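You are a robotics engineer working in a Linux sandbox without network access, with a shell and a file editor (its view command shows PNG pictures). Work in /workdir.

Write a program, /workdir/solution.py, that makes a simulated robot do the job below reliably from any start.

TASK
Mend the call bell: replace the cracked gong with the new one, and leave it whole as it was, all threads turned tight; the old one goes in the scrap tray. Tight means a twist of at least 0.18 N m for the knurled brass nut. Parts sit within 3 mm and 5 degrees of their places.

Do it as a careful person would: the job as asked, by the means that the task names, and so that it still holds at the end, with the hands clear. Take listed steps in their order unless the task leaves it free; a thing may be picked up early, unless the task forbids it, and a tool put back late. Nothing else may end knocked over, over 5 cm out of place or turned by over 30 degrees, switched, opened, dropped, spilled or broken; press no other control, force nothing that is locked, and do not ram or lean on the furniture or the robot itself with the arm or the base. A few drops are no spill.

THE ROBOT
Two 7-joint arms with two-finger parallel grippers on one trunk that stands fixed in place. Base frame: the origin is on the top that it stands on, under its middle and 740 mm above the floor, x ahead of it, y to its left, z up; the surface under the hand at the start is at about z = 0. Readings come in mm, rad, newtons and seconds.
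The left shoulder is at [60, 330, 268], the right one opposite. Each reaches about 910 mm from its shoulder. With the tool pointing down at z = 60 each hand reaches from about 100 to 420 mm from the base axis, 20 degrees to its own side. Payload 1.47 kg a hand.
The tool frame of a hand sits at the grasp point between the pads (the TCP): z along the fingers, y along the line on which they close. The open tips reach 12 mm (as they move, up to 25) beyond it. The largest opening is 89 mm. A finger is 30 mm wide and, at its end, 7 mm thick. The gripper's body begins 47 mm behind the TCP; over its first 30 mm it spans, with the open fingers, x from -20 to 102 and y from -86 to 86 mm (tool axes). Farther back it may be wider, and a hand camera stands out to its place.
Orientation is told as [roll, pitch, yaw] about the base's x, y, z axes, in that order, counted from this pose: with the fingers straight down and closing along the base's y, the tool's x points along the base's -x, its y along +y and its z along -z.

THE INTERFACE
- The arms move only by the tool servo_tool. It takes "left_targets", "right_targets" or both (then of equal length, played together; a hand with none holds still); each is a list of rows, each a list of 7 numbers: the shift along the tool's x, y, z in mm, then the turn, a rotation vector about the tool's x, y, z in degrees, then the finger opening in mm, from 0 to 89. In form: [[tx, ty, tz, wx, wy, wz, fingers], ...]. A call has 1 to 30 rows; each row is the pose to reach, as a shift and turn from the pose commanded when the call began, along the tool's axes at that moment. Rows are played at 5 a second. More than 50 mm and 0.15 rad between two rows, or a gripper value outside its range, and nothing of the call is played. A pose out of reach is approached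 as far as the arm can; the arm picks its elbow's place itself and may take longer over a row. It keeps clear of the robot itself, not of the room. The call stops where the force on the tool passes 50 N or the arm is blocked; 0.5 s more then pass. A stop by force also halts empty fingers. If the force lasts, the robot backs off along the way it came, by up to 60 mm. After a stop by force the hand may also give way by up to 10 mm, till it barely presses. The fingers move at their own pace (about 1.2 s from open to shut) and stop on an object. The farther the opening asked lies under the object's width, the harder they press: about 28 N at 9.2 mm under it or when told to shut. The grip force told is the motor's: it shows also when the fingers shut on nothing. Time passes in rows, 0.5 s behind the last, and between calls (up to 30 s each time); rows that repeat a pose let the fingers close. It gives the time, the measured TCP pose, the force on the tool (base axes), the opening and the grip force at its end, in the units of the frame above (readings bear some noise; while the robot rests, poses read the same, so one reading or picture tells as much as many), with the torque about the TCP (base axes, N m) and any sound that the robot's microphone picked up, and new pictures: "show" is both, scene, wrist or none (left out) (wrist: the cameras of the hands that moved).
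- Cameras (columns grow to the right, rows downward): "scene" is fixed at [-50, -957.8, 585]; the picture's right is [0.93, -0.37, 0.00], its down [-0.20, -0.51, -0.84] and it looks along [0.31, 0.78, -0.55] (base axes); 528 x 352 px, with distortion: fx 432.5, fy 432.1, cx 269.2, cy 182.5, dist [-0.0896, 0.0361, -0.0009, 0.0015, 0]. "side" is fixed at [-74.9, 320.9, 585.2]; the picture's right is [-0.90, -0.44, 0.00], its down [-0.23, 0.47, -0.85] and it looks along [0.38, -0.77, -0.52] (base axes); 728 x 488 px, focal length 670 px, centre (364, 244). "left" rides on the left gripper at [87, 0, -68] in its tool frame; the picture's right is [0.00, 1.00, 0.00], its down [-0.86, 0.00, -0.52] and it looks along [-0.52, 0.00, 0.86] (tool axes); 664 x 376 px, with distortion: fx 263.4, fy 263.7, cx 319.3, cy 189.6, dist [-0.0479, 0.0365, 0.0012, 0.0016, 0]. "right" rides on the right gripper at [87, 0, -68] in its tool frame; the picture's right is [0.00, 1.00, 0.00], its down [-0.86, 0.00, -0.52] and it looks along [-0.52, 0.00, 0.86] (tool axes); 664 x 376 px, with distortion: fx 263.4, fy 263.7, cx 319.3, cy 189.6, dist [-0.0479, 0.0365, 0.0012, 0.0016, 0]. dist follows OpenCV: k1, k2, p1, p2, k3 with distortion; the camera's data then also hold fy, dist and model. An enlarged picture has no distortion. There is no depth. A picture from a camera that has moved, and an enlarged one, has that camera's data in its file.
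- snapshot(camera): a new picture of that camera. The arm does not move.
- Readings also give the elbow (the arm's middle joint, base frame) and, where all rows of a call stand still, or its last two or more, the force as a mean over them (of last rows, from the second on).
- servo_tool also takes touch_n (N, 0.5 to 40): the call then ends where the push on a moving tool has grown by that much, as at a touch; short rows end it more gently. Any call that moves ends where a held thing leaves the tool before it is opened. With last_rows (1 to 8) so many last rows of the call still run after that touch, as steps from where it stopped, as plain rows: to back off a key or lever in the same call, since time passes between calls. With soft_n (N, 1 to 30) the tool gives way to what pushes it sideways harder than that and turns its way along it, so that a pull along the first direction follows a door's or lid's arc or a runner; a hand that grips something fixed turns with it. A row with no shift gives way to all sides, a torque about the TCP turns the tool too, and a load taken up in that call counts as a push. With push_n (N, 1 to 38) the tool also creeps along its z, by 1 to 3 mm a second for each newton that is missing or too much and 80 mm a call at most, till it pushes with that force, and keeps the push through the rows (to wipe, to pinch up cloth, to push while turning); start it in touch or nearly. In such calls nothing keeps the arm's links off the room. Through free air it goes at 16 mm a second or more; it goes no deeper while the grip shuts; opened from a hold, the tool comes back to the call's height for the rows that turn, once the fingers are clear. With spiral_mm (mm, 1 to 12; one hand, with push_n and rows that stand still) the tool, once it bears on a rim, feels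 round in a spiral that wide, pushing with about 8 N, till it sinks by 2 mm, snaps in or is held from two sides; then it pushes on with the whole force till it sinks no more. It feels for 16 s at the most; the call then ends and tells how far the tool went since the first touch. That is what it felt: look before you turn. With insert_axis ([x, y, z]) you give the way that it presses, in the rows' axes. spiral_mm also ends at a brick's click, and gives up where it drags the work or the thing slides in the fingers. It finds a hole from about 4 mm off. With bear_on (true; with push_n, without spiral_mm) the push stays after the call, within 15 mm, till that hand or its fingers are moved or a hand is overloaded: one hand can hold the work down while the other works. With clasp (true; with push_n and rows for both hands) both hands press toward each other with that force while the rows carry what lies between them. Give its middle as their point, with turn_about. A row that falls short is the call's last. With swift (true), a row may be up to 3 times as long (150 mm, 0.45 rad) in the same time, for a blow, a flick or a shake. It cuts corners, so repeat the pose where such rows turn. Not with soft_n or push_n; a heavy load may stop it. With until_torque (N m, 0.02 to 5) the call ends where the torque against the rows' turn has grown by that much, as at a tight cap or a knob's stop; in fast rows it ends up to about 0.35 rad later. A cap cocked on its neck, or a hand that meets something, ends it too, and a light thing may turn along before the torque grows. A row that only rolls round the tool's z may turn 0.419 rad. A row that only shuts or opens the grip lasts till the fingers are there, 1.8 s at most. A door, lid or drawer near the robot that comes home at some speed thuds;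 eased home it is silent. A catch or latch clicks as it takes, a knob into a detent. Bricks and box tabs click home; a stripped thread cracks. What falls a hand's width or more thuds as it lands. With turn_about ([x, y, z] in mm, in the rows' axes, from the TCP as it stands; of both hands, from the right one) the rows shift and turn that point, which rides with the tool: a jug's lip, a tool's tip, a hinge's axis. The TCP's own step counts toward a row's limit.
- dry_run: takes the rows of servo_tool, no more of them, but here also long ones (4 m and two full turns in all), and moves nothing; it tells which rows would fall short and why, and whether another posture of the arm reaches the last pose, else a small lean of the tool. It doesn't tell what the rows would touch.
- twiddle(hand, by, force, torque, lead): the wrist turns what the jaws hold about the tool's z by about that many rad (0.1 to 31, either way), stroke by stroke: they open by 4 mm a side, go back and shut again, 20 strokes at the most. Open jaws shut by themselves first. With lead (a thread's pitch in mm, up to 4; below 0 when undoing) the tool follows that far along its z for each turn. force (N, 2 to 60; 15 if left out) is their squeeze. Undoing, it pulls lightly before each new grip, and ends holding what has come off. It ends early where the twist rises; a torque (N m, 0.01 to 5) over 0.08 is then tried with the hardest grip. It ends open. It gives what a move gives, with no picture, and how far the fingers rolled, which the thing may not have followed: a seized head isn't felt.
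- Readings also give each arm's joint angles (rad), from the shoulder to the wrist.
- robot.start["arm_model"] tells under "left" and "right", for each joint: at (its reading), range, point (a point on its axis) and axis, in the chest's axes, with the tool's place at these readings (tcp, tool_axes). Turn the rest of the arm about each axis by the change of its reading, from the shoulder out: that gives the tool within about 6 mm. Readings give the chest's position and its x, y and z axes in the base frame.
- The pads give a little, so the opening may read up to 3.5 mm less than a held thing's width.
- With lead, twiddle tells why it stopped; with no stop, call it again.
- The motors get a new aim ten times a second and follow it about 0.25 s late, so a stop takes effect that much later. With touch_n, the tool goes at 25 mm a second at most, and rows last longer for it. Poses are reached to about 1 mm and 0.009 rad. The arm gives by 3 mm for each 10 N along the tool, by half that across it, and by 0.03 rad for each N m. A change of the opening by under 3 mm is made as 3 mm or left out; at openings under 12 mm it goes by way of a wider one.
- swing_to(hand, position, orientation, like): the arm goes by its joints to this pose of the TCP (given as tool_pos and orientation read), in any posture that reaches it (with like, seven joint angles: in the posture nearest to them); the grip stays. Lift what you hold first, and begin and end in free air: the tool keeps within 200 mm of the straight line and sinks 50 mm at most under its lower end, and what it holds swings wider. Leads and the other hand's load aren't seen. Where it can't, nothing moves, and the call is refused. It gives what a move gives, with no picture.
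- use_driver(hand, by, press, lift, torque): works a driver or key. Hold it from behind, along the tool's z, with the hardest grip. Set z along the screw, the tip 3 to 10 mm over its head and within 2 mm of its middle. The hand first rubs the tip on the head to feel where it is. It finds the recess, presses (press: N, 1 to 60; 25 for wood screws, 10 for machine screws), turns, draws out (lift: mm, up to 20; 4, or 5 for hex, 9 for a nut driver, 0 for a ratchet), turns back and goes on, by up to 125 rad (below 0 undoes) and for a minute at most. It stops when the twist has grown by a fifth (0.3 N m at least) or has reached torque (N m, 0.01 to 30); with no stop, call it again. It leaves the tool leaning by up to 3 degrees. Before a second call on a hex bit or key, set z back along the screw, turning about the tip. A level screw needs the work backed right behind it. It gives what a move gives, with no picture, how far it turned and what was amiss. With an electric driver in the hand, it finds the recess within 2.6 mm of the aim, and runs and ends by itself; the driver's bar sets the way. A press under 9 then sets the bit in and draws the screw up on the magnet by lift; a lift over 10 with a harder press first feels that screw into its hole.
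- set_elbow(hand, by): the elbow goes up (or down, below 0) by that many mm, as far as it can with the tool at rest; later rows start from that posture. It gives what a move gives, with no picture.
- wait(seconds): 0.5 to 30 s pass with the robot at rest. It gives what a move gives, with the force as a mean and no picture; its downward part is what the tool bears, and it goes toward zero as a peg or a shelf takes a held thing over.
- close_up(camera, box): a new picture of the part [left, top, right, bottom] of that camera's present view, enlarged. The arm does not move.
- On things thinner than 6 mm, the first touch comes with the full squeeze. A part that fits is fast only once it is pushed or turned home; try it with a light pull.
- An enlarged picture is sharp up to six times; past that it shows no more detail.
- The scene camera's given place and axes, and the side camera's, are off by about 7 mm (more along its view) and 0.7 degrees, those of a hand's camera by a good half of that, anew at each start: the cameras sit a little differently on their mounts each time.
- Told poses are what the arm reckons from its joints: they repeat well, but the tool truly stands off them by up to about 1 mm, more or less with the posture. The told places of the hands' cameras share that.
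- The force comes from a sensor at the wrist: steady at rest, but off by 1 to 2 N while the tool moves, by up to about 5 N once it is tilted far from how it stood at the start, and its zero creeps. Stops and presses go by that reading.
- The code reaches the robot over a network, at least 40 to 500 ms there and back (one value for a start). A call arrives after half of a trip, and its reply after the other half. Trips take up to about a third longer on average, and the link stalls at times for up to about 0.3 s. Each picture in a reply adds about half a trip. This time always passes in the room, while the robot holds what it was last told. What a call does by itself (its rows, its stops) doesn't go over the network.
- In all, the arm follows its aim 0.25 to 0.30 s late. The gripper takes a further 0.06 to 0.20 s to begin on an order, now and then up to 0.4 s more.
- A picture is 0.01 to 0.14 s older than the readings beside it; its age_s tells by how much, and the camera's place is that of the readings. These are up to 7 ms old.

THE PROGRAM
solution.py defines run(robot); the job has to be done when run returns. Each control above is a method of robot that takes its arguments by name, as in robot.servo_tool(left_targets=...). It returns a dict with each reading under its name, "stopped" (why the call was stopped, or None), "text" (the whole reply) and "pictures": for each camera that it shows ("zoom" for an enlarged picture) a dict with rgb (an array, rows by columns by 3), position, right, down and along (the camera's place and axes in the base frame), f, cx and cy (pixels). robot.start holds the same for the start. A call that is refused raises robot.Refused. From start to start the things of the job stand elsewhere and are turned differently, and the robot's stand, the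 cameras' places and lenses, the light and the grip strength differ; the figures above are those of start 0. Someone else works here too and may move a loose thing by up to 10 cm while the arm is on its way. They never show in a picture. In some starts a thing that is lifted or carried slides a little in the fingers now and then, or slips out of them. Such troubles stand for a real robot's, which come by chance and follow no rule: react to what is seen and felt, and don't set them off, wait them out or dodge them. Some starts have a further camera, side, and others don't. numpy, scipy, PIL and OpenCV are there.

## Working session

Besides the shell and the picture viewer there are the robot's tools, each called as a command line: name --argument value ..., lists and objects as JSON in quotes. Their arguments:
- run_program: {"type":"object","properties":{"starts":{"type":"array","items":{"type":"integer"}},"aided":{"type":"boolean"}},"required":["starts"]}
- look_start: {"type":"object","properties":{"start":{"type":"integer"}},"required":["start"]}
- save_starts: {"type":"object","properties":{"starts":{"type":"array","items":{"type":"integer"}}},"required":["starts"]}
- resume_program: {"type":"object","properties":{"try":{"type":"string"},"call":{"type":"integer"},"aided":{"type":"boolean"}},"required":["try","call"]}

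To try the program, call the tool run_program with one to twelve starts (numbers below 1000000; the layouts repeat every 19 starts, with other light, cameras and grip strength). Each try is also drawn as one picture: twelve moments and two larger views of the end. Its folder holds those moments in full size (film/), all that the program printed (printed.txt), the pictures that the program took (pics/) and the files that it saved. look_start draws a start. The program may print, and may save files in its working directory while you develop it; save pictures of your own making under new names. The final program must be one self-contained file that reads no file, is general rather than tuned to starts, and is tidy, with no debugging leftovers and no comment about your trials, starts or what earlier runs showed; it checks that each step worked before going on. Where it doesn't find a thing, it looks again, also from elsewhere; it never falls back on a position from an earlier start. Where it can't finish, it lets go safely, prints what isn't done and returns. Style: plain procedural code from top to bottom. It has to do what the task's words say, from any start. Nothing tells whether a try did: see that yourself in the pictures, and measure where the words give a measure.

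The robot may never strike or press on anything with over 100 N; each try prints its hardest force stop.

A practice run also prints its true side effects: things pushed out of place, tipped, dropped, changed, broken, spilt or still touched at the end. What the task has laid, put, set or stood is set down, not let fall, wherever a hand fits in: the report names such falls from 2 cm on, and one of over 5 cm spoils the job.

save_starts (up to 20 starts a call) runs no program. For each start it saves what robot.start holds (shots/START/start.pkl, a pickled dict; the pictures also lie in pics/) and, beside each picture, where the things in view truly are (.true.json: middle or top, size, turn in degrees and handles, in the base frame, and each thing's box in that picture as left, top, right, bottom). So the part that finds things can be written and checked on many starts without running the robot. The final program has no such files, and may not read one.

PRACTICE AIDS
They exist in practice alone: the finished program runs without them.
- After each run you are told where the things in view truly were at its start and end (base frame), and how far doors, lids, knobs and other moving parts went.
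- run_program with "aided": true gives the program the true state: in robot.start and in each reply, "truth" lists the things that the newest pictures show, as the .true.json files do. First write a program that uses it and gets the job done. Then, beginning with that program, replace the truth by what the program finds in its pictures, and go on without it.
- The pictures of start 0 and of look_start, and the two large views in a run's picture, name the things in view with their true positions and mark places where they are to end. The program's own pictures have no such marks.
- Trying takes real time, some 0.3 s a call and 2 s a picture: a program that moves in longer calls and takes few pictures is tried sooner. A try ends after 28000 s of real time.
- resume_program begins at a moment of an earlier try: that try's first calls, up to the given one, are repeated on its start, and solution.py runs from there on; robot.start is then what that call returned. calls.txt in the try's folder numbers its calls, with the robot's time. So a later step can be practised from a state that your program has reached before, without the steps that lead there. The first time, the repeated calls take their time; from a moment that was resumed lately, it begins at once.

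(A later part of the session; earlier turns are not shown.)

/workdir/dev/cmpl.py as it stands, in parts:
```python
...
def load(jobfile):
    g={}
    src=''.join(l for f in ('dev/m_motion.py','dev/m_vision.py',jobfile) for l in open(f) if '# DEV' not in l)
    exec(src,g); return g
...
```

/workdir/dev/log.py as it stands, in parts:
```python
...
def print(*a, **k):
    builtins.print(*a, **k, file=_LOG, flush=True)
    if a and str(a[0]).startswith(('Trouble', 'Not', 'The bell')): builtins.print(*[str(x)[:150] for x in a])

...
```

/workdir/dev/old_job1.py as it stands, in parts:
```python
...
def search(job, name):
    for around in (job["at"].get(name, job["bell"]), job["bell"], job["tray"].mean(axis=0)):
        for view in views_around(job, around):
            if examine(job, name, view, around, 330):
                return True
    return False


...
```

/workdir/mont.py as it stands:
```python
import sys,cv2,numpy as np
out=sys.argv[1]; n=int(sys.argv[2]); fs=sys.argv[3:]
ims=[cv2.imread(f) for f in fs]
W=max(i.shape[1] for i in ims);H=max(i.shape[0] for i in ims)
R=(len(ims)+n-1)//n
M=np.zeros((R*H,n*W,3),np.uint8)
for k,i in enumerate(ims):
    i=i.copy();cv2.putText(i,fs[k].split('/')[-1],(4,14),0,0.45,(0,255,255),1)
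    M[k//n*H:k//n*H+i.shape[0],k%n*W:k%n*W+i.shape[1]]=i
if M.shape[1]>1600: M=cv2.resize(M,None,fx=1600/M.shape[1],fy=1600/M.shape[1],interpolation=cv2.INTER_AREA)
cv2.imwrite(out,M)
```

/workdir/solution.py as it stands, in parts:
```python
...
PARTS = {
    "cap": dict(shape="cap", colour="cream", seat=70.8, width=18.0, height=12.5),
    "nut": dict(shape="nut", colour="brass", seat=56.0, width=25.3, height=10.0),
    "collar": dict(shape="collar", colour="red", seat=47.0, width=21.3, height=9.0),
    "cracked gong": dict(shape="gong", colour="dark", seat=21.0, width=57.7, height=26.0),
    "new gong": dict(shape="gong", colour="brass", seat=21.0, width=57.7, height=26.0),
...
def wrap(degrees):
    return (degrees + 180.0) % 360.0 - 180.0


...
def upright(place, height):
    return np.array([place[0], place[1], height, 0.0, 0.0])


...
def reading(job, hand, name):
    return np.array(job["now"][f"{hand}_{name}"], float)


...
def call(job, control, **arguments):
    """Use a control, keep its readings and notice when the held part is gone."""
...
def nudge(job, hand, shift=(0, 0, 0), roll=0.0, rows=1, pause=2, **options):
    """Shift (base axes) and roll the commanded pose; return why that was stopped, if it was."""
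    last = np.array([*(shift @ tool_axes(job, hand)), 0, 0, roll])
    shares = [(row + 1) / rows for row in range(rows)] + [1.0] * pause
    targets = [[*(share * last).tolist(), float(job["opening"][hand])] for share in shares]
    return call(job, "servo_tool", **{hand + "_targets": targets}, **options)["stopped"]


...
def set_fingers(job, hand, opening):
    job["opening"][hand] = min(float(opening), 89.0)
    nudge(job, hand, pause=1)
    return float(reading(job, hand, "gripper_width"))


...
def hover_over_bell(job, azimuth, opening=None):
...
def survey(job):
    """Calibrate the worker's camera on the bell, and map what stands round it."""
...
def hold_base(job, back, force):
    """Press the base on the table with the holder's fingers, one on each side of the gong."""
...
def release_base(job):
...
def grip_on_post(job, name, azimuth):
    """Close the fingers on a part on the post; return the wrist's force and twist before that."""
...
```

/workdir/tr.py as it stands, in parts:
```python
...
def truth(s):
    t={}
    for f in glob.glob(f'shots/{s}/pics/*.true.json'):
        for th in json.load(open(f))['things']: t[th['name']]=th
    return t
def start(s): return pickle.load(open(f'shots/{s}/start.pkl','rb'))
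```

run_program --starts '[323,324,325,326,327,328,329,330,331,332,333,334]'

```text
start 323: the program ran to its end; ended at 1089 s after 441 calls; force stops 0; side effects: none; picture: runs/059_start323/film.png
truly, at the start (base frame, mm): gong middle [199.0, -174.0, 13.0], turned -5.0 degrees; red collar middle [270.0, -280.0, 51.0], turned -90.0 degrees; knurled brass nut middle [270.0, -280.0, 61.0], turned -90.0 degrees; cream plunger cap middle [270.0, -280.0, 77.0], turned -90.0 degrees; cracked gong middle [270.0, -280.0, 34.0], turned -90.0 degrees; scrap top [303.0, -460.0, 4.0], turned -60.0 degrees; scrap tray middle [303.0, -460.0, 15.0], turned -60.0 degrees; black bell base middle [270.0, -280.0, 40.0], turned -90.0 degrees; call bell leaflet middle [512.0, -314.0, 133.0], turned -86.0 degrees; brown cover frame middle [300.0, 95.0, 5.0], turned -3.0 degrees; green fuse carrier middle [390.0, 250.0, 11.0], turned -91.0 degrees
truly, at the end (base frame, mm): gong middle [270.0, -283.0, 34.0], turned 9.0 degrees; red collar middle [269.0, -283.0, 51.0], turned -65.0 degrees; knurled brass nut middle [269.0, -282.0, 61.0], turned -93.0 degrees; cream plunger cap middle [269.0, -282.0, 77.0], turned -112.0 degrees; cracked gong middle [304.0, -461.0, 17.0], turned -87.0 degrees; scrap top [303.0, -460.0, 4.0], turned -60.0 degrees; black bell base middle [269.0, -282.0, 40.0], turned -83.0 degrees; call bell leaflet middle [512.0, -314.0, 133.0], turned -86.0 degrees; brown fan knob middle [195.0, 225.0, 7.0], turned -92.0 degrees; red lens middle [310.0, 225.0, 6.0], turned -90.0 degrees; brown cover frame middle [300.0, 95.0, 5.0], turned -3.0 degrees; green fuse carrier middle [390.0, 250.0, 11.0], turned -91.0 degrees; scrap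 tray middle [303.0, -460.0, 15.0], turned -60.0 degrees
Trouble: the cap does not go down the post.
The bell is mended and the cracked gong is in the scrap tray.

start 324: the program ran to its end; ended at 910 s after 332 calls; force stops 0; side effects: none; picture: runs/059_start324/film.png
truly, at the start (base frame, mm): gong middle [264.0, -218.0, 13.0], turned -156.0 degrees; red collar middle [270.0, -430.0, 51.0], turned -90.0 degrees; knurled brass nut middle [270.0, -430.0, 61.0], turned -90.0 degrees; cream plunger cap middle [270.0, -430.0, 77.0], turned -90.0 degrees; cracked gong middle [270.0, -430.0, 34.0], turned -90.0 degrees; scrap top [298.0, -643.0, 4.0], turned -105.0 degrees; black bell base middle [270.0, -430.0, 40.0], turned -90.0 degrees; green fuse carrier middle [390.0, 100.0, 11.0], turned -91.0 degrees; call bell leaflet middle [559.0, -522.0, 133.0], turned -90.0 degrees; brown cover frame middle [300.0, -55.0, 5.0], turned -3.0 degrees; red lens middle [310.0, 75.0, 6.0], turned -90.0 degrees; switch board leaflet middle [569.0, 300.0, 133.0], turned -90.0 degrees; scrap tray middle [298.0, -643.0, 15.0], turned -105.0 degrees
truly, at the end (base frame, mm): gong middle [269.0, -430.0, 34.0], turned -161.0 degrees; red collar middle [270.0, -431.0, 51.0], turned -102.0 degrees; knurled brass nut middle [269.0, -431.0, 61.0], turned 38.0 degrees; cream plunger cap middle [269.0, -431.0, 77.0], turned -94.0 degrees; cracked gong middle [297.0, -642.0, 17.0], turned -39.0 degrees; scrap top [298.0, -643.0, 4.0], turned -105.0 degrees; black bell base middle [269.0, -431.0, 40.0], turned -89.0 degrees; brown fan knob middle [195.0, 75.0, 7.0], turned -92.0 degrees; red lens middle [310.0, 75.0, 6.0], turned -90.0 degrees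; green fuse carrier middle [390.0, 100.0, 11.0], turned -91.0 degrees; call bell leaflet middle [559.0, -522.0, 133.0], turned -90.0 degrees; scrap tray middle [298.0, -643.0, 15.0], turned -105.0 degrees; brown cover frame middle [300.0, -55.0, 5.0], turned -3.0 degrees; switch board leaflet middle [569.0, 300.0, 133.0], turned -90.0 degrees
The bell is mended and the cracked gong is in the scrap tray.

start 325: the program ran to its end; ended at 944 s after 348 calls; force stops 0; side effects: none; picture: runs/059_start325/film.png
truly, at the start (base frame, mm): gong middle [173.0, -156.0, 13.0], turned -145.0 degrees; red collar middle [320.0, -280.0, 51.0], turned -90.0 degrees; knurled brass nut middle [320.0, -280.0, 61.0], turned -90.0 degrees; cream plunger cap middle [320.0, -280.0, 77.0], turned -90.0 degrees; cracked gong middle [320.0, -280.0, 34.0], turned -90.0 degrees; scrap top [314.0, -439.0, 4.0], turned -91.0 degrees; call bell leaflet middle [549.0, -290.0, 133.0], turned -92.0 degrees; scrap tray middle [314.0, -439.0, 15.0], turned -91.0 degrees; brown cover frame middle [350.0, 95.0, 5.0], turned -3.0 degrees; black bell base middle [320.0, -280.0, 40.0], turned -90.0 degrees; red lens middle [360.0, 225.0, 6.0], turned -90.0 degrees; green fuse carrier middle [440.0, 250.0, 11.0], turned -91.0 degrees
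truly, at the end (base frame, mm): gong middle [318.0, -281.0, 34.0], turned -143.0 degrees; red collar middle [319.0, -282.0, 51.0], turned -97.0 degrees; knurled brass nut middle [318.0, -282.0, 61.0], turned -113.0 degrees; cream plunger cap middle [318.0, -282.0, 77.0], turned -90.0 degrees; cracked gong middle [314.0, -441.0, 17.0], turned -137.0 degrees; scrap top [314.0, -439.0, 4.0], turned -91.0 degrees; black bell base middle [318.0, -282.0, 40.0], turned -90.0 degrees; brown fan knob middle [245.0, 225.0, 7.0], turned -92.0 degrees; call bell leaflet middle [549.0, -290.0, 133.0], turned -92.0 degrees; brown cover frame middle [350.0, 95.0, 5.0], turned -3.0 degrees; scrap tray middle [314.0, -439.0, 15.0], turned -91.0 degrees; red lens middle [360.0, 225.0, 6.0], turned -90.0 degrees; green fuse carrier middle [440.0, 250.0, 11.0], turned -91.0 degrees
The bell is mended and the cracked gong is in the scrap tray.

start 326: the program ran to its end; ended at 822 s after 316 calls; force stops 0; side effects: none; picture: runs/059_start326/film.png
truly, at the start (base frame, mm): gong middle [293.0, -249.0, 13.0], turned -54.0 degrees; red collar middle [320.0, -380.0, 51.0], turned -90.0 degrees; knurled brass nut middle [320.0, -380.0, 61.0], turned -90.0 degrees; cream plunger cap middle [320.0, -380.0, 77.0], turned -90.0 degrees; cracked gong middle [320.0, -380.0, 34.0], turned -90.0 degrees; scrap top [270.0, -589.0, 4.0], turned -112.0 degrees; call bell leaflet middle [591.0, -393.0, 133.0], turned -83.0 degrees; brown cover frame middle [350.0, -5.0, 5.0], turned -3.0 degrees; black bell base middle [320.0, -380.0, 40.0], turned -90.0 degrees; scrap tray middle [270.0, -589.0, 15.0], turned -112.0 degrees; red lens middle [360.0, 125.0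, 6.0], turned -90.0 degrees; green fuse carrier middle [440.0, 150.0, 11.0], turned -91.0 degrees
truly, at the end (base frame, mm): gong middle [320.0, -381.0, 34.0], turned -59.0 degrees; red collar middle [319.0, -382.0, 51.0], turned -99.0 degrees; knurled brass nut middle [319.0, -381.0, 61.0], turned -2.0 degrees; cream plunger cap middle [319.0, -381.0, 77.0], turned -94.0 degrees; cracked gong middle [268.0, -591.0, 17.0], turned -130.0 degrees; scrap top [270.0, -589.0, 4.0], turned -112.0 degrees; black bell base middle [319.0, -381.0, 40.0], turned -91.0 degrees; brown fan knob middle [245.0, 125.0, 7.0], turned -92.0 degrees; red lens middle [360.0, 125.0, 6.0], turned -90.0 degrees; call bell leaflet middle [591.0, -393.0, 133.0], turned -83.0 degrees; brown cover frame middle [350.0, -5.0, 5.0], turned -3.0 degrees; scrap tray middle [270.0, -589.0, 15.0], turned -112.0 degrees; green fuse carrier middle [440.0, 150.0, 11.0], turned -91.0 degrees
The bell is mended and the cracked gong is in the scrap tray.

start 327: the program ran to its end; ended at 840 s after 327 calls; force stops 0; side effects: none; picture: runs/059_start327/film.png
truly, at the start (base frame, mm): gong middle [340.0, -224.0, 13.0], turned -38.0 degrees; red collar middle [270.0, -330.0, 51.0], turned -90.0 degrees; knurled brass nut middle [270.0, -330.0, 61.0], turned -90.0 degrees; cream plunger cap middle [270.0, -330.0, 77.0], turned -90.0 degrees; cracked gong middle [270.0, -330.0, 34.0], turned -90.0 degrees; scrap top [286.0, -509.0, 4.0], turned -121.0 degrees; call bell leaflet middle [514.0, -418.0, 133.0], turned -91.0 degrees; scrap tray middle [286.0, -509.0, 15.0], turned -121.0 degrees; black bell base middle [270.0, -330.0, 40.0], turned -90.0 degrees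; brown cover frame middle [300.0, 45.0, 5.0], turned -3.0 degrees; red lens middle [310.0, 175.0, 6.0], turned -90.0 degrees; green fuse carrier middle [390.0, 200.0, 11.0], turned -91.0 degrees
truly, at the end (base frame, mm): gong middle [268.0, -330.0, 34.0], turned -58.0 degrees; red collar middle [268.0, -331.0, 51.0], turned -107.0 degrees; knurled brass nut middle [268.0, -331.0, 61.0], turned -137.0 degrees; cream plunger cap middle [268.0, -331.0, 77.0], turned -72.0 degrees; cracked gong middle [287.0, -510.0, 17.0], turned -66.0 degrees; scrap top [286.0, -509.0, 4.0], turned -121.0 degrees; black bell base middle [268.0, -331.0, 40.0], turned -107.0 degrees; brown fan knob middle [195.0, 175.0, 7.0], turned -92.0 degrees; call bell leaflet middle [514.0, -418.0, 133.0], turned -91.0 degrees; red lens middle [310.0, 175.0, 6.0], turned -90.0 degrees; brown cover frame middle [300.0, 45.0, 5.0], turned -3.0 degrees; scrap tray middle [286.0, -509.0, 15.0], turned -121.0 degrees; green fuse carrier middle [390.0, 200.0, 11.0], turned -91.0 degrees
The bell is mended and the cracked gong is in the scrap tray.

start 328: the program ran to its end; ended at 1238 s after 522 calls; force stops 0; side effects: none; picture: runs/059_start328/film.png
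truly, at the start (base frame, mm): gong middle [291.0, -246.0, 13.0], turned -110.0 degrees; red collar middle [270.0, -380.0, 51.0], turned -90.0 degrees; knurled brass nut middle [270.0, -380.0, 61.0], turned -90.0 degrees; cream plunger cap middle [270.0, -380.0, 77.0], turned -90.0 degrees; cracked gong middle [270.0, -380.0, 34.0], turned -90.0 degrees; scrap top [255.0, -590.0, 4.0], turned -80.0 degrees; green fuse carrier middle [390.0, 150.0, 11.0], turned -91.0 degrees; brown cover frame middle [300.0, -5.0, 5.0], turned -3.0 degrees; red lens middle [310.0, 125.0, 6.0], turned -90.0 degrees; switch board leaflet middle [569.0, 350.0, 133.0], turned -90.0 degrees; scrap tray middle [255.0, -590.0, 15.0], turned -80.0 degrees; brown fan knob middle [195.0, 125.0, 7.0], turned -92.0 degrees
truly, at the end (base frame, mm): gong middle [269.0, -383.0, 34.0], turned -125.0 degrees; red collar middle [270.0, -382.0, 51.0], turned -109.0 degrees; knurled brass nut middle [269.0, -382.0, 61.0], turned -2.0 degrees; cream plunger cap middle [269.0, -382.0, 77.0], turned -98.0 degrees; cracked gong middle [256.0, -591.0, 17.0], turned -113.0 degrees; scrap top [255.0, -590.0, 4.0], turned -80.0 degrees; black bell base middle [269.0, -382.0, 40.0], turned -87.0 degrees; brown fan knob middle [195.0, 125.0, 7.0], turned -92.0 degrees; red lens middle [310.0, 125.0, 6.0], turned -90.0 degrees; call bell leaflet middle [529.0, -464.0, 133.0], turned -89.0 degrees; green fuse carrier middle [390.0, 150.0, 11.0], turned -91.0 degrees; brown cover frame middle [300.0, -5.0, 5.0], turned -3.0 degrees; scrap tray middle [255.0, -590.0, 15.0], turned -80.0 degrees; switch board leaflet middle [569.0, 350.0, 133.0], turned -90.0 degrees
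Trouble: the new gong has slid in the fingers.
Trouble: the nut slipped out of the fingers.
Trouble: the thread does not take the nut this way up.
The bell is mended and the cracked gong is in the scrap tray.

start 329: the program ran to its end; ended at 814 s after 320 calls; force stops 0; side effects: none; picture: runs/059_start329/film.png
truly, at the start (base frame, mm): gong middle [248.0, -229.0, 13.0], turned 176.0 degrees; red collar middle [320.0, -330.0, 51.0], turned -90.0 degrees; knurled brass nut middle [320.0, -330.0, 61.0], turned -90.0 degrees; cream plunger cap middle [320.0, -330.0, 77.0], turned -90.0 degrees; cracked gong middle [320.0, -330.0, 34.0], turned -90.0 degrees; scrap top [263.0, -504.0, 4.0], turned -75.0 degrees; brown cover frame middle [350.0, 45.0, 5.0], turned -3.0 degrees; call bell leaflet middle [549.0, -452.0, 133.0], turned -90.0 degrees; scrap tray middle [263.0, -504.0, 15.0], turned -75.0 degrees; red lens middle [360.0, 175.0, 6.0], turned -90.0 degrees; green fuse carrier middle [440.0, 200.0, 11.0], turned -91.0 degrees; black bell base middle [320.0, -330.0, 40.0], turned -90.0 degrees
truly, at the end (base frame, mm): gong middle [320.0, -332.0, 34.0], turned 172.0 degrees; red collar middle [319.0, -332.0, 51.0], turned -103.0 degrees; knurled brass nut middle [319.0, -332.0, 61.0], turned -136.0 degrees; cream plunger cap middle [319.0, -332.0, 77.0], turned -112.0 degrees; cracked gong middle [264.0, -504.0, 17.0], turned -104.0 degrees; scrap top [263.0, -504.0, 4.0], turned -75.0 degrees; black bell base middle [319.0, -332.0, 40.0], turned -91.0 degrees; brown fan knob middle [245.0, 175.0, 7.0], turned -92.0 degrees; red lens middle [360.0, 175.0, 6.0], turned -90.0 degrees; scrap tray middle [263.0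, -504.0, 15.0], turned -75.0 degrees; call bell leaflet middle [549.0, -452.0, 133.0], turned -90.0 degrees; brown cover frame middle [350.0, 45.0, 5.0], turned -3.0 degrees; green fuse carrier middle [440.0, 200.0, 11.0], turned -91.0 degrees
The bell is mended and the cracked gong is in the scrap tray.

start 330: the program ran to its end; ended at 937 s after 336 calls; force stops 0; side effects: none; picture: runs/059_start330/film.png
truly, at the start (base frame, mm): gong middle [352.0, -177.0, 13.0], turned -51.0 degrees; red collar middle [320.0, -330.0, 51.0], turned -90.0 degrees; knurled brass nut middle [320.0, -330.0, 61.0], turned -90.0 degrees; cream plunger cap middle [320.0, -330.0, 77.0], turned -90.0 degrees; cracked gong middle [320.0, -330.0, 34.0], turned -90.0 degrees; scrap top [288.0, -542.0, 4.0], turned -112.0 degrees; scrap tray middle [288.0, -542.0, 15.0], turned -112.0 degrees; brown cover frame middle [350.0, 45.0, 5.0], turned -3.0 degrees; call bell leaflet middle [586.0, -358.0, 133.0], turned -94.0 degrees; black bell base middle [320.0, -330.0, 40.0], turned -90.0 degrees; red lens middle [360.0, 175.0, 6.0], turned -90.0 degrees; brown fan knob middle [245.0, 175.0, 7.0], turned -92.0 degrees; green fuse carrier middle [440.0, 200.0, 11.0], turned -91.0 degrees
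truly, at the end (base frame, mm): gong middle [319.0, -332.0, 34.0], turned -36.0 degrees; red collar middle [319.0, -332.0, 51.0], turned -103.0 degrees; knurled brass nut middle [319.0, -332.0, 61.0], turned -116.0 degrees; cream plunger cap middle [319.0, -332.0, 77.0], turned -112.0 degrees; cracked gong middle [288.0, -544.0, 17.0], turned -53.0 degrees; scrap top [288.0, -542.0, 4.0], turned -112.0 degrees; black bell base middle [319.0, -332.0, 40.0], turned -85.0 degrees; brown fan knob middle [245.0, 175.0, 7.0], turned -92.0 degrees; red lens middle [360.0, 175.0, 6.0], turned -90.0 degrees; brown cover frame middle [350.0, 45.0, 5.0], turned -3.0 degrees; call bell leaflet middle [586.0, -358.0, 133.0], turned -94.0 degrees; scrap tray middle [288.0, -542.0, 15.0], turned -112.0 degrees; green fuse carrier middle [440.0, 200.0, 11.0], turned -91.0 degrees
The bell is mended and the cracked gong is in the scrap tray.

start 331: the program ran to its end; ended at 870 s after 333 calls; force stops 0; side effects: none; picture: runs/059_start331/film.png
truly, at the start (base frame, mm): gong middle [195.0, 315.0, 13.0], turned -140.0 degrees; red collar middle [220.0, 120.0, 51.0], turned -90.0 degrees; knurled brass nut middle [220.0, 120.0, 61.0], turned -90.0 degrees; cream plunger cap middle [220.0, 120.0, 77.0], turned -90.0 degrees; cracked gong middle [220.0, 120.0, 34.0], turned -90.0 degrees; scrap top [159.0, -47.0, 4.0], turned -112.0 degrees; call bell leaflet middle [487.0, 173.0, 133.0], turned -88.0 degrees; black bell base middle [220.0, 120.0, 40.0], turned -90.0 degrees; brown cover frame middle [250.0, 495.0, 5.0], turned -3.0 degrees; scrap tray middle [159.0, -47.0, 15.0], turned -112.0 degrees; green fuse carrier middle [340.0, 650.0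, 11.0], turned -91.0 degrees; red lens middle [260.0, 625.0, 6.0], turned -90.0 degrees
truly, at the end (base frame, mm): gong middle [220.0, 122.0, 34.0], turned -94.0 degrees; red collar middle [220.0, 122.0, 51.0], turned -135.0 degrees; knurled brass nut middle [220.0, 122.0, 61.0], turned -45.0 degrees; cream plunger cap middle [220.0, 122.0, 77.0], turned -98.0 degrees; cracked gong middle [158.0, -47.0, 17.0], turned -157.0 degrees; scrap top [159.0, -47.0, 4.0], turned -112.0 degrees; black bell base middle [220.0, 122.0, 40.0], turned -90.0 degrees; call bell leaflet middle [487.0, 173.0, 133.0], turned -88.0 degrees; scrap tray middle [159.0, -47.0, 15.0], turned -112.0 degrees
The bell is mended and the cracked gong is in the scrap tray.

start 332: the program ran to its end; ended at 798 s after 318 calls; force stops 0; side effects: none; picture: runs/059_start332/film.png
truly, at the start (base frame, mm): gong middle [191.0, -35.0, 13.0], turned 101.0 degrees; red collar middle [270.0, -230.0, 51.0], turned -90.0 degrees; knurled brass nut middle [270.0, -230.0, 61.0], turned -90.0 degrees; cream plunger cap middle [270.0, -230.0, 77.0], turned -90.0 degrees; cracked gong middle [270.0, -230.0, 34.0], turned -90.0 degrees; scrap top [277.0, -385.0, 4.0], turned -101.0 degrees; call bell leaflet middle [498.0, -294.0, 133.0], turned -88.0 degrees; scrap tray middle [277.0, -385.0, 15.0], turned -101.0 degrees; black bell base middle [270.0, -230.0, 40.0], turned -90.0 degrees; brown cover frame middle [300.0, 145.0, 5.0], turned -3.0 degrees
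truly, at the end (base frame, mm): gong middle [268.0, -233.0, 34.0], turned 91.0 degrees; red collar middle [267.0, -234.0, 51.0], turned -88.0 degrees; knurled brass nut middle [268.0, -233.0, 61.0], turned -89.0 degrees; cream plunger cap middle [268.0, -233.0, 77.0], turned -76.0 degrees; cracked gong middle [278.0, -387.0, 17.0], turned -52.0 degrees; scrap top [277.0, -385.0, 4.0], turned -101.0 degrees; black bell base middle [268.0, -233.0, 40.0], turned -98.0 degrees; brown cover frame middle [300.0, 145.0, 5.0], turned -3.0 degrees; call bell leaflet middle [498.0, -294.0, 133.0], turned -88.0 degrees; brown fan knob middle [195.0, 275.0, 7.0], turned -92.0 degrees; red lens middle [310.0, 275.0, 6.0], turned -90.0 degrees; scrap tray middle [277.0, -385.0, 15.0], turned -101.0 degrees; green fuse carrier middle [390.0, 300.0, 11.0], turned -91.0 degrees
The bell is mended and the cracked gong is in the scrap tray.

start 333: the program ran to its end; ended at 851 s after 324 calls; force stops 0; side effects: none; picture: runs/059_start333/film.png
truly, at the start (base frame, mm): gong middle [418.0, 258.0, 13.0], turned 40.0 degrees; red collar middle [311.0, 141.0, 51.0], turned -135.0 degrees; knurled brass nut middle [311.0, 141.0, 61.0], turned -135.0 degrees; cream plunger cap middle [311.0, 141.0, 77.0], turned -135.0 degrees; cracked gong middle [311.0, 141.0, 34.0], turned -135.0 degrees; scrap top [170.0, 8.0, 4.0], turned -119.0 degrees; call bell leaflet middle [533.0, -20.0, 133.0], turned -135.0 degrees; black bell base middle [311.0, 141.0, 40.0], turned -135.0 degrees; brown cover frame middle [598.0, 385.0, 5.0], turned -48.0 degrees; brown fan knob middle [615.0, 552.0, 7.0], turned -137.0 degrees; scrap tray middle [170.0, 8.0, 15.0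], turned -119.0 degrees; red lens middle [697.0, 470.0, 6.0], turned -135.0 degrees
truly, at the end (base frame, mm): gong middle [311.0, 144.0, 34.0], turned 39.0 degrees; red collar middle [310.0, 145.0, 51.0], turned -123.0 degrees; knurled brass nut middle [310.0, 144.0, 61.0], turned -58.0 degrees; cream plunger cap middle [310.0, 144.0, 77.0], turned -129.0 degrees; cracked gong middle [170.0, 5.0, 17.0], turned -159.0 degrees; scrap top [170.0, 8.0, 4.0], turned -119.0 degrees; black bell base middle [310.0, 144.0, 40.0], turned -134.0 degrees; scrap tray middle [170.0, 8.0, 15.0], turned -119.0 degrees; call bell leaflet middle [533.0, -20.0, 133.0], turned -135.0 degrees
The bell is mended and the cracked gong is in the scrap tray.

start 334: the program ran to its end; ended at 881 s after 321 calls; force stops 0; side effects: none; picture: runs/059_start334/film.png
truly, at the start (base frame, mm): gong middle [434.0, -205.0, 13.0], turned -83.0 degrees; red collar middle [320.0, -280.0, 51.0], turned -90.0 degrees; knurled brass nut middle [320.0, -280.0, 61.0], turned -90.0 degrees; cream plunger cap middle [320.0, -280.0, 77.0], turned -90.0 degrees; cracked gong middle [320.0, -280.0, 34.0], turned -90.0 degrees; scrap top [321.0, -520.0, 4.0], turned -114.0 degrees; scrap tray middle [321.0, -520.0, 15.0], turned -114.0 degrees; brown cover frame middle [350.0, 95.0, 5.0], turned -3.0 degrees; call bell leaflet middle [599.0, -349.0, 133.0], turned -89.0 degrees; black bell base middle [320.0, -280.0, 40.0], turned -90.0 degrees; red lens middle [360.0, 225.0, 6.0], turned -90.0 degrees; green fuse carrier middle [440.0, 250.0, 11.0], turned -91.0 degrees
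truly, at the end (base frame, mm): gong middle [320.0, -280.0, 34.0], turned -80.0 degrees; red collar middle [320.0, -282.0, 51.0], turned -96.0 degrees; knurled brass nut middle [320.0, -281.0, 61.0], turned 74.0 degrees; cream plunger cap middle [320.0, -281.0, 77.0], turned -95.0 degrees; cracked gong middle [320.0, -520.0, 17.0], turned -63.0 degrees; scrap top [321.0, -520.0, 4.0], turned -114.0 degrees; black bell base middle [320.0, -281.0, 40.0], turned -84.0 degrees; brown fan knob middle [245.0, 225.0, 7.0], turned -92.0 degrees; red lens middle [360.0, 225.0, 6.0], turned -90.0 degrees; brown cover frame middle [350.0, 95.0, 5.0], turned -3.0 degrees; green fuse carrier middle [440.0, 250.0, 11.0], turned -91.0 degrees; call bell leaflet middle [599.0, -349.0, 133.0], turned -89.0 degrees; scrap tray middle [321.0, -520.0, 15.0], turned -114.0 degrees
The bell is mended and the cracked gong is in the scrap tray.
```

```bash
cd /workdir; head -c 1500 runs/059_start323/calls.txt; echo ...; sed -n '385,520p' runs/059_start323/calls.txt | cut -c1-170 | head -90; ls runs/059_start323/pics | grep png | tail -50 | tr '\n' ' '
```

```text
1 5.3 s servo_tool
2 5.6 s snapshot
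3 7.1 s servo_tool
4 13.3 s servo_tool
5 13.6 s snapshot
6 15.2 s servo_tool
7 19.8 s servo_tool
8 20.1 s snapshot
9 20.6 s close_up
10 25.7 s servo_tool
11 26.0 s snapshot
12 26.5 s close_up
13 31.7 s servo_tool
14 31.9 s snapshot
15 32.4 s close_up
16 35.0 s servo_tool
17 35.3 s snapshot
18 35.8 s close_up
19 41.1 s servo_tool
20 41.4 s snapshot
21 41.9 s close_up
22 47.3 s servo_tool
23 47.5 s snapshot
24 48.0 s close_up
25 51.2 s servo_tool
26 51.5 s close_up
27 51.9 s close_up
28 53.9 s servo_tool
29 54.1 s close_up
30 56.6 s servo_tool
31 59.1 s swing_to
32 62.8 s swing_to
33 65.1 s swing_to
34 65.4 s close_up
35 67.2 s servo_tool
36 71.0 s servo_tool
37 74.1 s servo_tool
38 75.7 s servo_tool
39 77.4 s servo_tool
40 79.0 s servo_tool
41 80.5 s servo_tool
42 82.2 s servo_tool
43 83.8 s servo_tool
44 86.0 s servo_tool
45 86.3 s close_up
46 87.8 s servo_tool
47 90.4 s servo_tool
48 90.7 s close_up
49 92.7 s servo_tool
50 94.4 s servo_tool
51 96.0 s servo_tool
52 97.6 s servo_tool
53 99.2 s servo_tool
54 100.8 s servo_tool
55 102.0 s servo_tool
56 102.5 s dry_run
57 105.2 s servo_tool
58 107.4 s servo_tool
59 110.1 s servo_tool
60 111.7 s servo_tool
61 114.2 s servo_tool
62 114.5 s close_up
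63 117.0 s servo_tool
64 117.4 s close_up
65 117.8 s close_up
66 119.8 s servo_tool
67 120.1 s close_up
68 122.0 s servo_tool
69 125.3 s servo_tool
70 125.6 s close_up
71 127.5 s servo_tool
72 129.1 s servo_tool
73 130.8 s servo_tool
74 132.4 s servo_t...
385 980.7 s servo_tool
386 982.9 s servo_tool
387 985.5 s servo_tool
388 987.1 s servo_tool
389 989.6 s servo_tool
390 989.9 s close_up
391 991.4 s servo_tool
392 995.1 s servo_tool
393 995.3 s snapshot
394 1000.5 s servo_tool
395 1000.8 s snapshot
396 1006.0 s servo_tool
397 1006.2 s snapshot
398 1009.3 s servo_tool
399 1009.6 s close_up
400 1014.8 s servo_tool
401 1015.0 s close_up
402 1020.2 s servo_tool
403 1020.5 s close_up
404 1029.0 s dry_run
405 1031.0 s servo_tool
406 1031.3 s close_up
407 1032.5 s servo_tool
408 1036.5 s servo_tool
409 1036.8 s close_up
410 1039.8 s servo_tool
411 1040.0 s close_up
412 1042.0 s servo_tool
413 1043.4 s servo_tool
414 1046.4 s servo_tool
415 1046.7 s close_up
416 1047.1 s close_up
417 1048.7 s servo_tool
418 1051.0 s servo_tool
419 1052.6 s servo_tool
420 1054.3 s servo_tool
421 1056.1 s servo_tool
422 1056.3 s close_up
423 1056.8 s close_up
424 1058.8 s servo_tool
425 1060.4 s servo_tool
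426 1063.0 s servo_tool
427 1064.6 s servo_tool
428 1066.2 s servo_tool
429 1067.8 s servo_tool
430 1069.4 s servo_tool
431 1071.1 s servo_tool
432 1072.7 s servo_tool
433 1074.3 s servo_tool
434 1076.0 s servo_tool
435 1077.6 s servo_tool
436 1079.4 s servo_tool
437 1080.8 s servo_tool
438 1082.6 s servo_tool
439 1082.9 s close_up
440 1083.3 s close_up
441 1089.1 s servo_tool
270_right.png 272_zoom.png 274_zoom.png 276_zoom.png 280_zoom.png 283_zoom.png 285_zoom.png 289_zoom.png 290_zoom.png 298_zoom.png 308_zoom.png 309_zoom.png 311_zoom.png 316_zoom.png 327_zoom.png 331_zoom.png 341_zoom.png 365_zoom.png 368_zoom.png 370_zoom.png 374_zoom.png 375_zoom.png 380_zoom.png 384_zoom.png 388_zoom.png 393_zoom.png 397_zoom.png 401_zoom.png 405_zoom.png 409_zoom.png 413_zoom.png 417_zoom.png 421_zoom.png 425_zoom.png 435_zoom.png 438_right.png 440_right.png 442_right.png 444_zoom.png 446_zoom.png 448_zoom.png 451_zoom.png 454_zoom.png 457_zoom.png 461_zoom.png 462_zoom.png 468_zoom.png 469_zoom.png 485_zoom.png 486_zoom.png 
```

```bash
cd /workdir && P=runs/059_start323/pics; python3 mont.py /tmp/m323.png 4 $(for n in 365 370 374 375 380 397 425 435 444 446 457 462; do echo $P/${n}_zoom.png; done); python3 - <<'EOF'
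import json
for n in (370,374,375,380,384,388,393,397,401,405,409,413,417,421,425,435,457,461,462):
    j=json.load(open(f'/workdir/runs/059_start323/pics/{n}_zoom.json'))
    print(n,{k:j[k] for k in j if k in('position','pos')} or list(j))
EOF
```

```text
370 {'position': [326.5, -426.2, 95.8]}
374 {'position': [247.6, -367.2, 186.0]}
375 {'position': [247.5, -367.2, 186.0]}
380 {'position': [247.9, -365.6, 176.4]}
384 {'position': [247.6, -366.6, 176.2]}
388 {'position': [247.2, -366.9, 176.5]}
393 {'position': [248.0, -367.0, 176.5]}
397 {'position': [247.6, -365.6, 176.6]}
401 {'position': [246.1, -367.0, 176.5]}
405 {'position': [248.6, -367.0, 176.7]}
409 {'position': [246.4, -365.1, 176.1]}
413 {'position': [247.0, -367.3, 176.4]}
417 {'position': [248.6, -365.8, 176.5]}
421 {'position': [245.8, -365.9, 177.2]}
425 {'position': [248.4, -367.8, 176.2]}
435 {'position': [282.1, -391.2, 197.7]}
457 {'position': [315.7, -428.4, 94.4]}
461 {'position': [226.1, -357.6, 187.1]}
462 {'position': [226.1, -357.6, 187.1]}
```

View /tmp/m323.png

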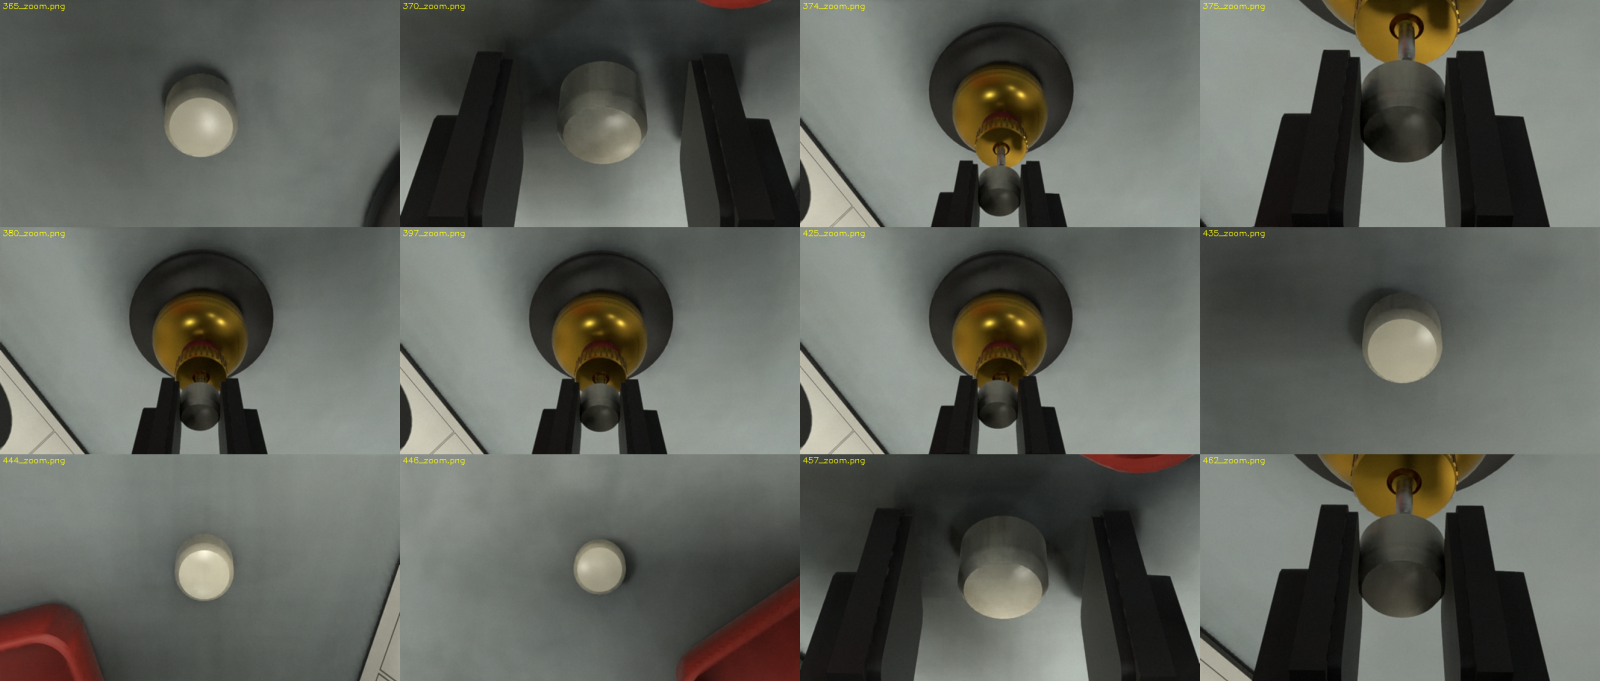

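```bash
cd /workdir && cat build.sh dev/log.py; for s in 324 328 331; do tail -2 runs/059_start$s/calls.txt; done; ls shots | tr '\n' ' '
```

```text
#!/bin/bash
# build.sh [run step]  -> dev solution ; build.sh final -> clean one
cd /workdir
SRC="dev/m_motion.py dev/m_vision.py dev/m_job.py"; [ -f dev/sol.py ] && SRC=dev/sol.py
if [ "$1" = final ]; then cat $SRC | grep -v '# DEV' > solution.py; else
cat $SRC dev/log.py > solution.py
[ -n "$3" ] && cat $3 >> solution.py
if [ -n "$1" ]; then echo "RESUME = ('$1', $2)" >> solution.py; else echo "RESUME = None" >> solution.py; fi; fi
python3 -m py_compile solution.py


import builtins, pickle, os
_LOG = open('log.txt', 'w')
def print(*a, **k):
    builtins.print(*a, **k, file=_LOG, flush=True)
    if a and str(a[0]).startswith(('Trouble', 'Not', 'The bell')): builtins.print(*[str(x)[:150] for x in a])

class Logged:
    def __init__(self, robot):
        self.r = robot; self.start = robot.start; self.Refused = robot.Refused; self.n = 0; self.truth = {}
        self.note(robot.start)
    def note(self, r):
        T = r.get('truth')
        if T:
            T = T['things'] if isinstance(T, dict) else T
            new = {t['name']: (t['centre'], t['yaw'], t['tilt']) for t in T if t['name'] in ('gong','cracked gong','red collar','knurled brass nut','cream plunger cap','black bell base','scrap tray')}
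            ch = {k: v for k, v in new.items() if self.truth.get(k) != v}
            if ch: print('      TRUE', '; '.join(f"{k.replace('knurled brass ','').replace('cream plunger ','').replace('black bell ','')} {[int(x) for x in v[0]]} y{v[1]:.0f} t{v[2]}" for k, v in ch.items()))
            self.truth.update(new)
    def __getattr__(self, name):
        def f(**kw):
            self.n += 1
            r = getattr(self.r, name)(**kw)
            if name in ('snapshot', 'close_up'):
                print(f'   #{self.n} {name} {kw}')
                self.note(r)
                return r
            if name == 'dry_run':
                print(f'   #{self.n} dry_run', r['text'][:160].replace('\n', ' / '))
                return r
            ex = ' / '.join(l for l in r['text'].split('\n') if not l.startswith(('left_', 'right_', 'chest', 'clock', 'truth', 'right joints', 'left joints')))
            ex = ex.replace("the force on the tool changed by as much as was asked; the commanded pose now lies on the row's line, as far along as the tool got", 'touch')
            hs = [kw['hand']] if 'hand' in kw else [h for h in ('left', 'right') if h + '_targets' in kw] or ['left', 'right']
            for h in hs:
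                p = ' '.join('%.1f' % x for x in pose_of({'now': r, 'arms': self.start['arm_model']}, h))
                print(f'   #{self.n} {name[:2]} {h[0]} t{r["clock"]:.0f}', p, 'F', *r[h + '_force'], 'Tz', r[h + '_ft_torque'][2], 'w', r[h + '_gripper_width'], 'g', round(r[h + '_grip_force']), '|', ex.replace('; the commanded pose is now the measured one', '')[:330])
            self.note(r)
            return r
        return f

def dev_step(job, index, step, arguments):
    if RESUME and index < RESUME[1]: return True
    if RESUME and index == RESUME[1]:
        d = pickle.load(open(f'/workdir/{RESUME[0]}/job{index}.pkl', 'rb'))
        job['robot'].n = d.pop('n'); job['robot'].start = pickle.load(open(f'/workdir/{RESUME[0]}/start.pkl', 'rb'))
        job.update(d)
        call(job, 'wait', seconds=0.5)
    if not os.path.exists('start.pkl'): pickle.dump(job['robot'].start, open('start.pkl', 'wb'))
    pickle.dump({**{k: (v.astype(np.float32) if k == 'clutter' else v) for k, v in job.items() if k not in ('robot', 'now')}, 'n': job['robot'].n}, open(f'job{index}.pkl', 'wb'))
    print('STEP', index, step.__name__, *arguments, 'after call', job['robot'].n)
    if 'experiment' in globals(): return experiment(job, index)
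    return False

def dev_trouble(job):
    for c in ('scene', job.get('worker') or 'right'): job['robot'].snapshot(camera=c)
    job['troubles'] = job.get('troubles', 0) + 1
    if job['troubles'] > 7: raise SystemExit

_run = run
def run(robot):
    try: _run(Logged(robot))
    except SystemExit: pass
331 905.5 s close_up
332 909.6 s servo_tool
521 1233.9 s close_up
522 1238.3 s servo_tool
332 863.9 s close_up
333 869.7 s servo_tool
0 1 10 11 12 13 14 15 16 17 18 19 2 3 4 5 6 7 8 9 
```

save_starts --starts '[324,328,331]'

```text
shots/324: start.pkl, pics/000_scene.true.json, pics/000_right.true.json, pics/000_left.true.json, pics/000_side.true.json
shots/328: start.pkl, pics/000_scene.true.json, pics/000_right.true.json, pics/000_left.true.json, pics/000_side.true.json
shots/331: start.pkl, pics/000_scene.true.json, pics/000_right.true.json, pics/000_left.true.json, pics/000_side.true.json
```

```bash
cd /workdir && cat > dev/xt.py <<'EOF'

def _run(robot):
    robot.start = pickle.load(open(f'/workdir/shots/{START}/start.pkl', 'rb'))
    job = {
        "robot": robot, "now": dict(robot.start), "arms": robot.start["arm_model"],
        "opening": {"left": 66, "right": 66}, "mount": np.zeros(6),
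        "post": {name: part["seat"] for name, part in PARTS.items() if name != "cracked gong"},
        "loose": {}, "held": None, "last seen": {}, "tried": [], "way back": [], "snapped": False,
    }
    job["bell"] = np.array(BELL, float)
    job["worker"], job["holder"] = ("right", "left") if BELL[1] < 0 else ("left", "right")
    call(job, 'wait', seconds=0.5)
    globals()['locate'] = lambda job, name: job["loose"].update({name: upright([900, 900], 0)})
    survey(job)
    job["loose"] = {}
    hand = job["worker"]
    hold_base(job, 20, 13)
    hover_over_bell(job, job["azimuth"], 41)
    def rel():
        robot.snapshot(camera=hand)
        return round(wrap(robot.truth['knurled brass nut'][1] - robot.truth['black bell base'][1]), 1)
    builtins.print('nut against base before', rel())
    for step, limit in ((1.5, 0.195), (1.5, 0.23), (-1.5, 0.6)):
        _, idle = grip_on_post(job, "nut", job["azimuth"] + 18 * np.sign(step))
        curve = []
        for _ in range(16):
            nudge(job, hand, roll=step, rows=2)
            curve.append(round(float(np.sign(step) * (reading(job, hand, "ft_torque")[2] - idle)), 2))
            if curve[-1] > limit: break
        set_fingers(job, hand, 41)
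        builtins.print('tighten' if step > 0 else 'loosen', curve, 'nut against base', rel())
    release_base(job)
EOF
./build.sh "" "" dev/xt.py && echo "START, BELL = 324, (269, -431)" >> solution.py; tail -3 solution.py
```

```text
    release_base(job)
RESUME = None
START, BELL = 324, (269, -431)
```

resume_program --try "059_start324" --call 332 --aided true

```text
start 324: the program ran to its end; ended at 1077 s after 99 calls; force stops 0; side effects: none; picture: runs/061_start324/film.png
truly, at the start (base frame, mm): gong middle [264.0, -218.0, 13.0], turned -156.0 degrees; red collar middle [270.0, -430.0, 51.0], turned -90.0 degrees; knurled brass nut middle [270.0, -430.0, 61.0], turned -90.0 degrees; cream plunger cap middle [270.0, -430.0, 77.0], turned -90.0 degrees; cracked gong middle [270.0, -430.0, 34.0], turned -90.0 degrees; scrap top [298.0, -643.0, 4.0], turned -105.0 degrees; black bell base middle [270.0, -430.0, 40.0], turned -90.0 degrees; green fuse carrier middle [390.0, 100.0, 11.0], turned -91.0 degrees; call bell leaflet middle [559.0, -522.0, 133.0], turned -90.0 degrees; brown cover frame middle [300.0, -55.0, 5.0], turned -3.0 degrees; red lens middle [310.0, 75.0, 6.0], turned -90.0 degrees; switch board leaflet middle [569.0, 300.0, 133.0], turned -90.0 degrees; scrap tray middle [298.0, -643.0, 15.0], turned -105.0 degrees
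truly, at the end (base frame, mm): gong middle [269.0, -431.0, 34.0], turned -159.0 degrees; red collar middle [269.0, -432.0, 51.0], turned -99.0 degrees; knurled brass nut middle [269.0, -432.0, 61.0], turned 42.0 degrees; cream plunger cap middle [269.0, -432.0, 77.0], turned -93.0 degrees; cracked gong middle [297.0, -642.0, 17.0], turned -39.0 degrees; scrap top [298.0, -643.0, 4.0], turned -105.0 degrees; black bell base middle [269.0, -432.0, 40.0], turned -89.0 degrees; scrap tray middle [298.0, -643.0, 15.0], turned -105.0 degrees; call bell leaflet middle [559.0, -522.0, 133.0], turned -90.0 degrees; red lens middle [310.0, 75.0, 6.0], turned -90.0 degrees; green fuse carrier middle [390.0, 100.0, 11.0], turned -91.0 degrees; brown cover frame middle [300.0, -55.0, 5.0], turned -3.0 degrees; switch board leaflet middle [569.0, 300.0, 133.0], turned -90.0 degrees
nut against base before 127.0
tighten [0.19, 0.19, 0.2] nut against base 126.0
tighten [0.18, 0.21, 0.19, 0.17, 0.17, 0.14, 0.11, 0.12, 0.09, 0.08, 0.05, 0.05, -0.01, 0.04, 0.13, 0.17] nut against base 125.0
loosen [0.13, 0.09, 0.08, 0.07, 0.06, 0.02, 0.05, 0.07, 0.14, 0.18, 0.22, 0.24, 0.28, 0.3, 0.22, 0.26] nut against base 131.0
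```

```bash
cd /workdir && cat > rel.py <<'EOF'
import re,sys,glob
for f in sorted(sum([glob.glob(f'runs/{r}_start*/log.txt') for r in sys.argv[1:]],[])):
    nut=base=None; out=[]; step=-1
    for l in open(f):
        if 'TRUE' in l:
            m=re.search(r'nut \[[^\]]*\] y(-?\d+)',l); nut=int(m[1]) if m else nut
            m=re.search(r'base \[[^\]]*\] y(-?\d+)',l); base=int(m[1]) if m else base
            if step in(9,10,11) and nut is not None and base is not None:
                r=(nut-base+180)%360-180
                if not out or out[-1]!=r: out.append(r)
        if l.startswith('STEP'):
            step=int(l.split()[1])
            if step>9: out.append(f'S{step}')
        if l.startswith('LANDED nut'): out=out[-1:]+['L']
        if l.startswith('TWIST') and step==10: out.append('T'+l.split()[1])
    print(f.split('/')[1],*out)
EOF
python3 rel.py 049 057 054 03?
```

```text
030_start57
030_start58 L L 136 -43 39 S10 39 36 35 34 33 T0.27 33 32 T0.28 S11 32
030_start59
030_start61 L L -15 -178 56 S10 55 54 52 51 50 T0.26 50 49 48 47 T0.28 48 S11 48
030_start63 L L 76 -104 22 S10 22 20 19 18 17 16 T0.22 17 16 15 14 T0.24 S11 14 15
030_start64 L L 83 -98 4 S10 5 4 3 1 0 -2 T0.28 -3 -4 -5 -6 T0.27 S11 -6
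030_start66
030_start69 113 L 164 -17 113 S10 113 111 109 107 105 104 103 102 T0.27 102 101 100 T0.26 S11 100
030_start70 17 L 112 -57 13 S10 13 10 8 7 6 T0.26 6 5 T0.28 S11 5
030_start71 -11 L -125 64 1 S10 1 0 -3 -5 -7 -9 -10 -12 -13 -14 -15 T0.27 -15 -16 -17 T0.25 S11 -17
030_start72 31
030_start73 L L -100 78 173 S10 170 168 167 166 164 T0.25 163 162 161 162 161 T0.27 S11 161
031_start57 7 L 86 -72 10 S10 10 8 5 4 3 2 T0.26 1 0 -1 -2 T0.25 S11 -2
031_start63 140 L -109 71 137 S10 137 136 135 133 132 T0.3 131 130 T0.29 S11 130
031_start66 148 L -101 82 84 S10 84 83 84 82 81 79 78 77 76 T0.27 77 76 75 76 75 T0.22 75 74 T0.29 74 S11 74
031_start67 86 L 156 161 162 161 162 161 160 161 162 161 160 161 162 161 162 161 160 161 162 161
031_start71 23 L -106 54 30 S10 27 24 22 19 18 19 18 17 T0.23 16 T0.31 15 T0.28 15 S11 15
031_start72 154 L -89 89 96 S10 95 92 91 90 89 86 85 84 T0.27 83 T0.28 S11 83
032_start66 S10 84
033_start66 S10 84 83
034_start78
034_start79 172 L -97 93 177 S10 177 176 173 171 170 168 166 164 163 162 T0.25 163 162 161 160 T0.27 S11 160
034_start84
034_start85
034_start86 -120 L -121 -56 123 -116 S10 -116 -118 -121 -122 -123 -125 -127 -129 T0.29 -129 -130 -131 -132 T0.26 S11 -132
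034_start93
035_start78 -17 L 7 -163 -20 S10 -22 -24 -25 -26 T0.26 -27 T0.29 -27 S11 -27
035_start85 4 L 94 -84 12 S10 9 7 T0.32 7 6 T0.29 S11 6
035_start86
036_start86 79 L 8 -171 83 S10 80 79 78 76 74 72 70 T0.28 70 69 68 T0.27 S11 68
039_start78 S11 -27
049_start114 5 L 83 -84 5 S10 5 4 2 0 -2 -3 -4 T0.26 -4 -5 T0.32 S11 -5
049_start115 134 L -134 54 130 S10 130 129 128 126 125 124 T0.26 124 123 T0.28 S11 123
049_start117 -37 L 61 -123 -30 S10 -33 -34 -35 -36 -38 -40 -42 -44 -45 T0.26 -45 -46 -45 -46 T0.26 S11 -46
049_start118 158 L -71 119 168 S10 165 T0.31 164 162 T0.37 S11 162
049_start119 -7 L 104 -55 2 S10 1 -1 -3 -5 T0.29 -5 -6 -7 -8 T0.27 -7 S11 -7
049_start120 -11 L 89 -89 -4 S10 -7 -10 -11 -13 -15 -17 -18 T0.27 -19 -20 -21 T0.29 S11 -21
049_start121 -22 L 73 -106 -15 S10 -18 -21 -24 -27 -28 -30 T0.29 -30 -31 -30 -31 -32 -33 -34 T0.27 S11 -34
049_start122 59 L -67 93 64 S10 64 61 59 57 55 53 51 T0.31 50 49 48 T0.27 S11 48
049_start124 85 L 6 -174 91 S10 91 88 85 83 84 83 82 81 79 T0.25 77 T0.29 S11 77
049_start128 144 L 23 -159 143 S10 140 137 136 135 T0.23 135 T0.28 135 134 T0.31 S11 134
054_start114 48 L 107 -61 51 S10
057_start229 136 L 40 -157 142 S10 142 140 138 136 133 132 129 128 127 T0.26 126 125 124 125 T0.27 S11 125
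057_start305 135 L -175 4 133 S10 133 132 130 129 128 127 T0.23 127 126 125 124 123 124 T0.26 124 T0.28 S11 124
```

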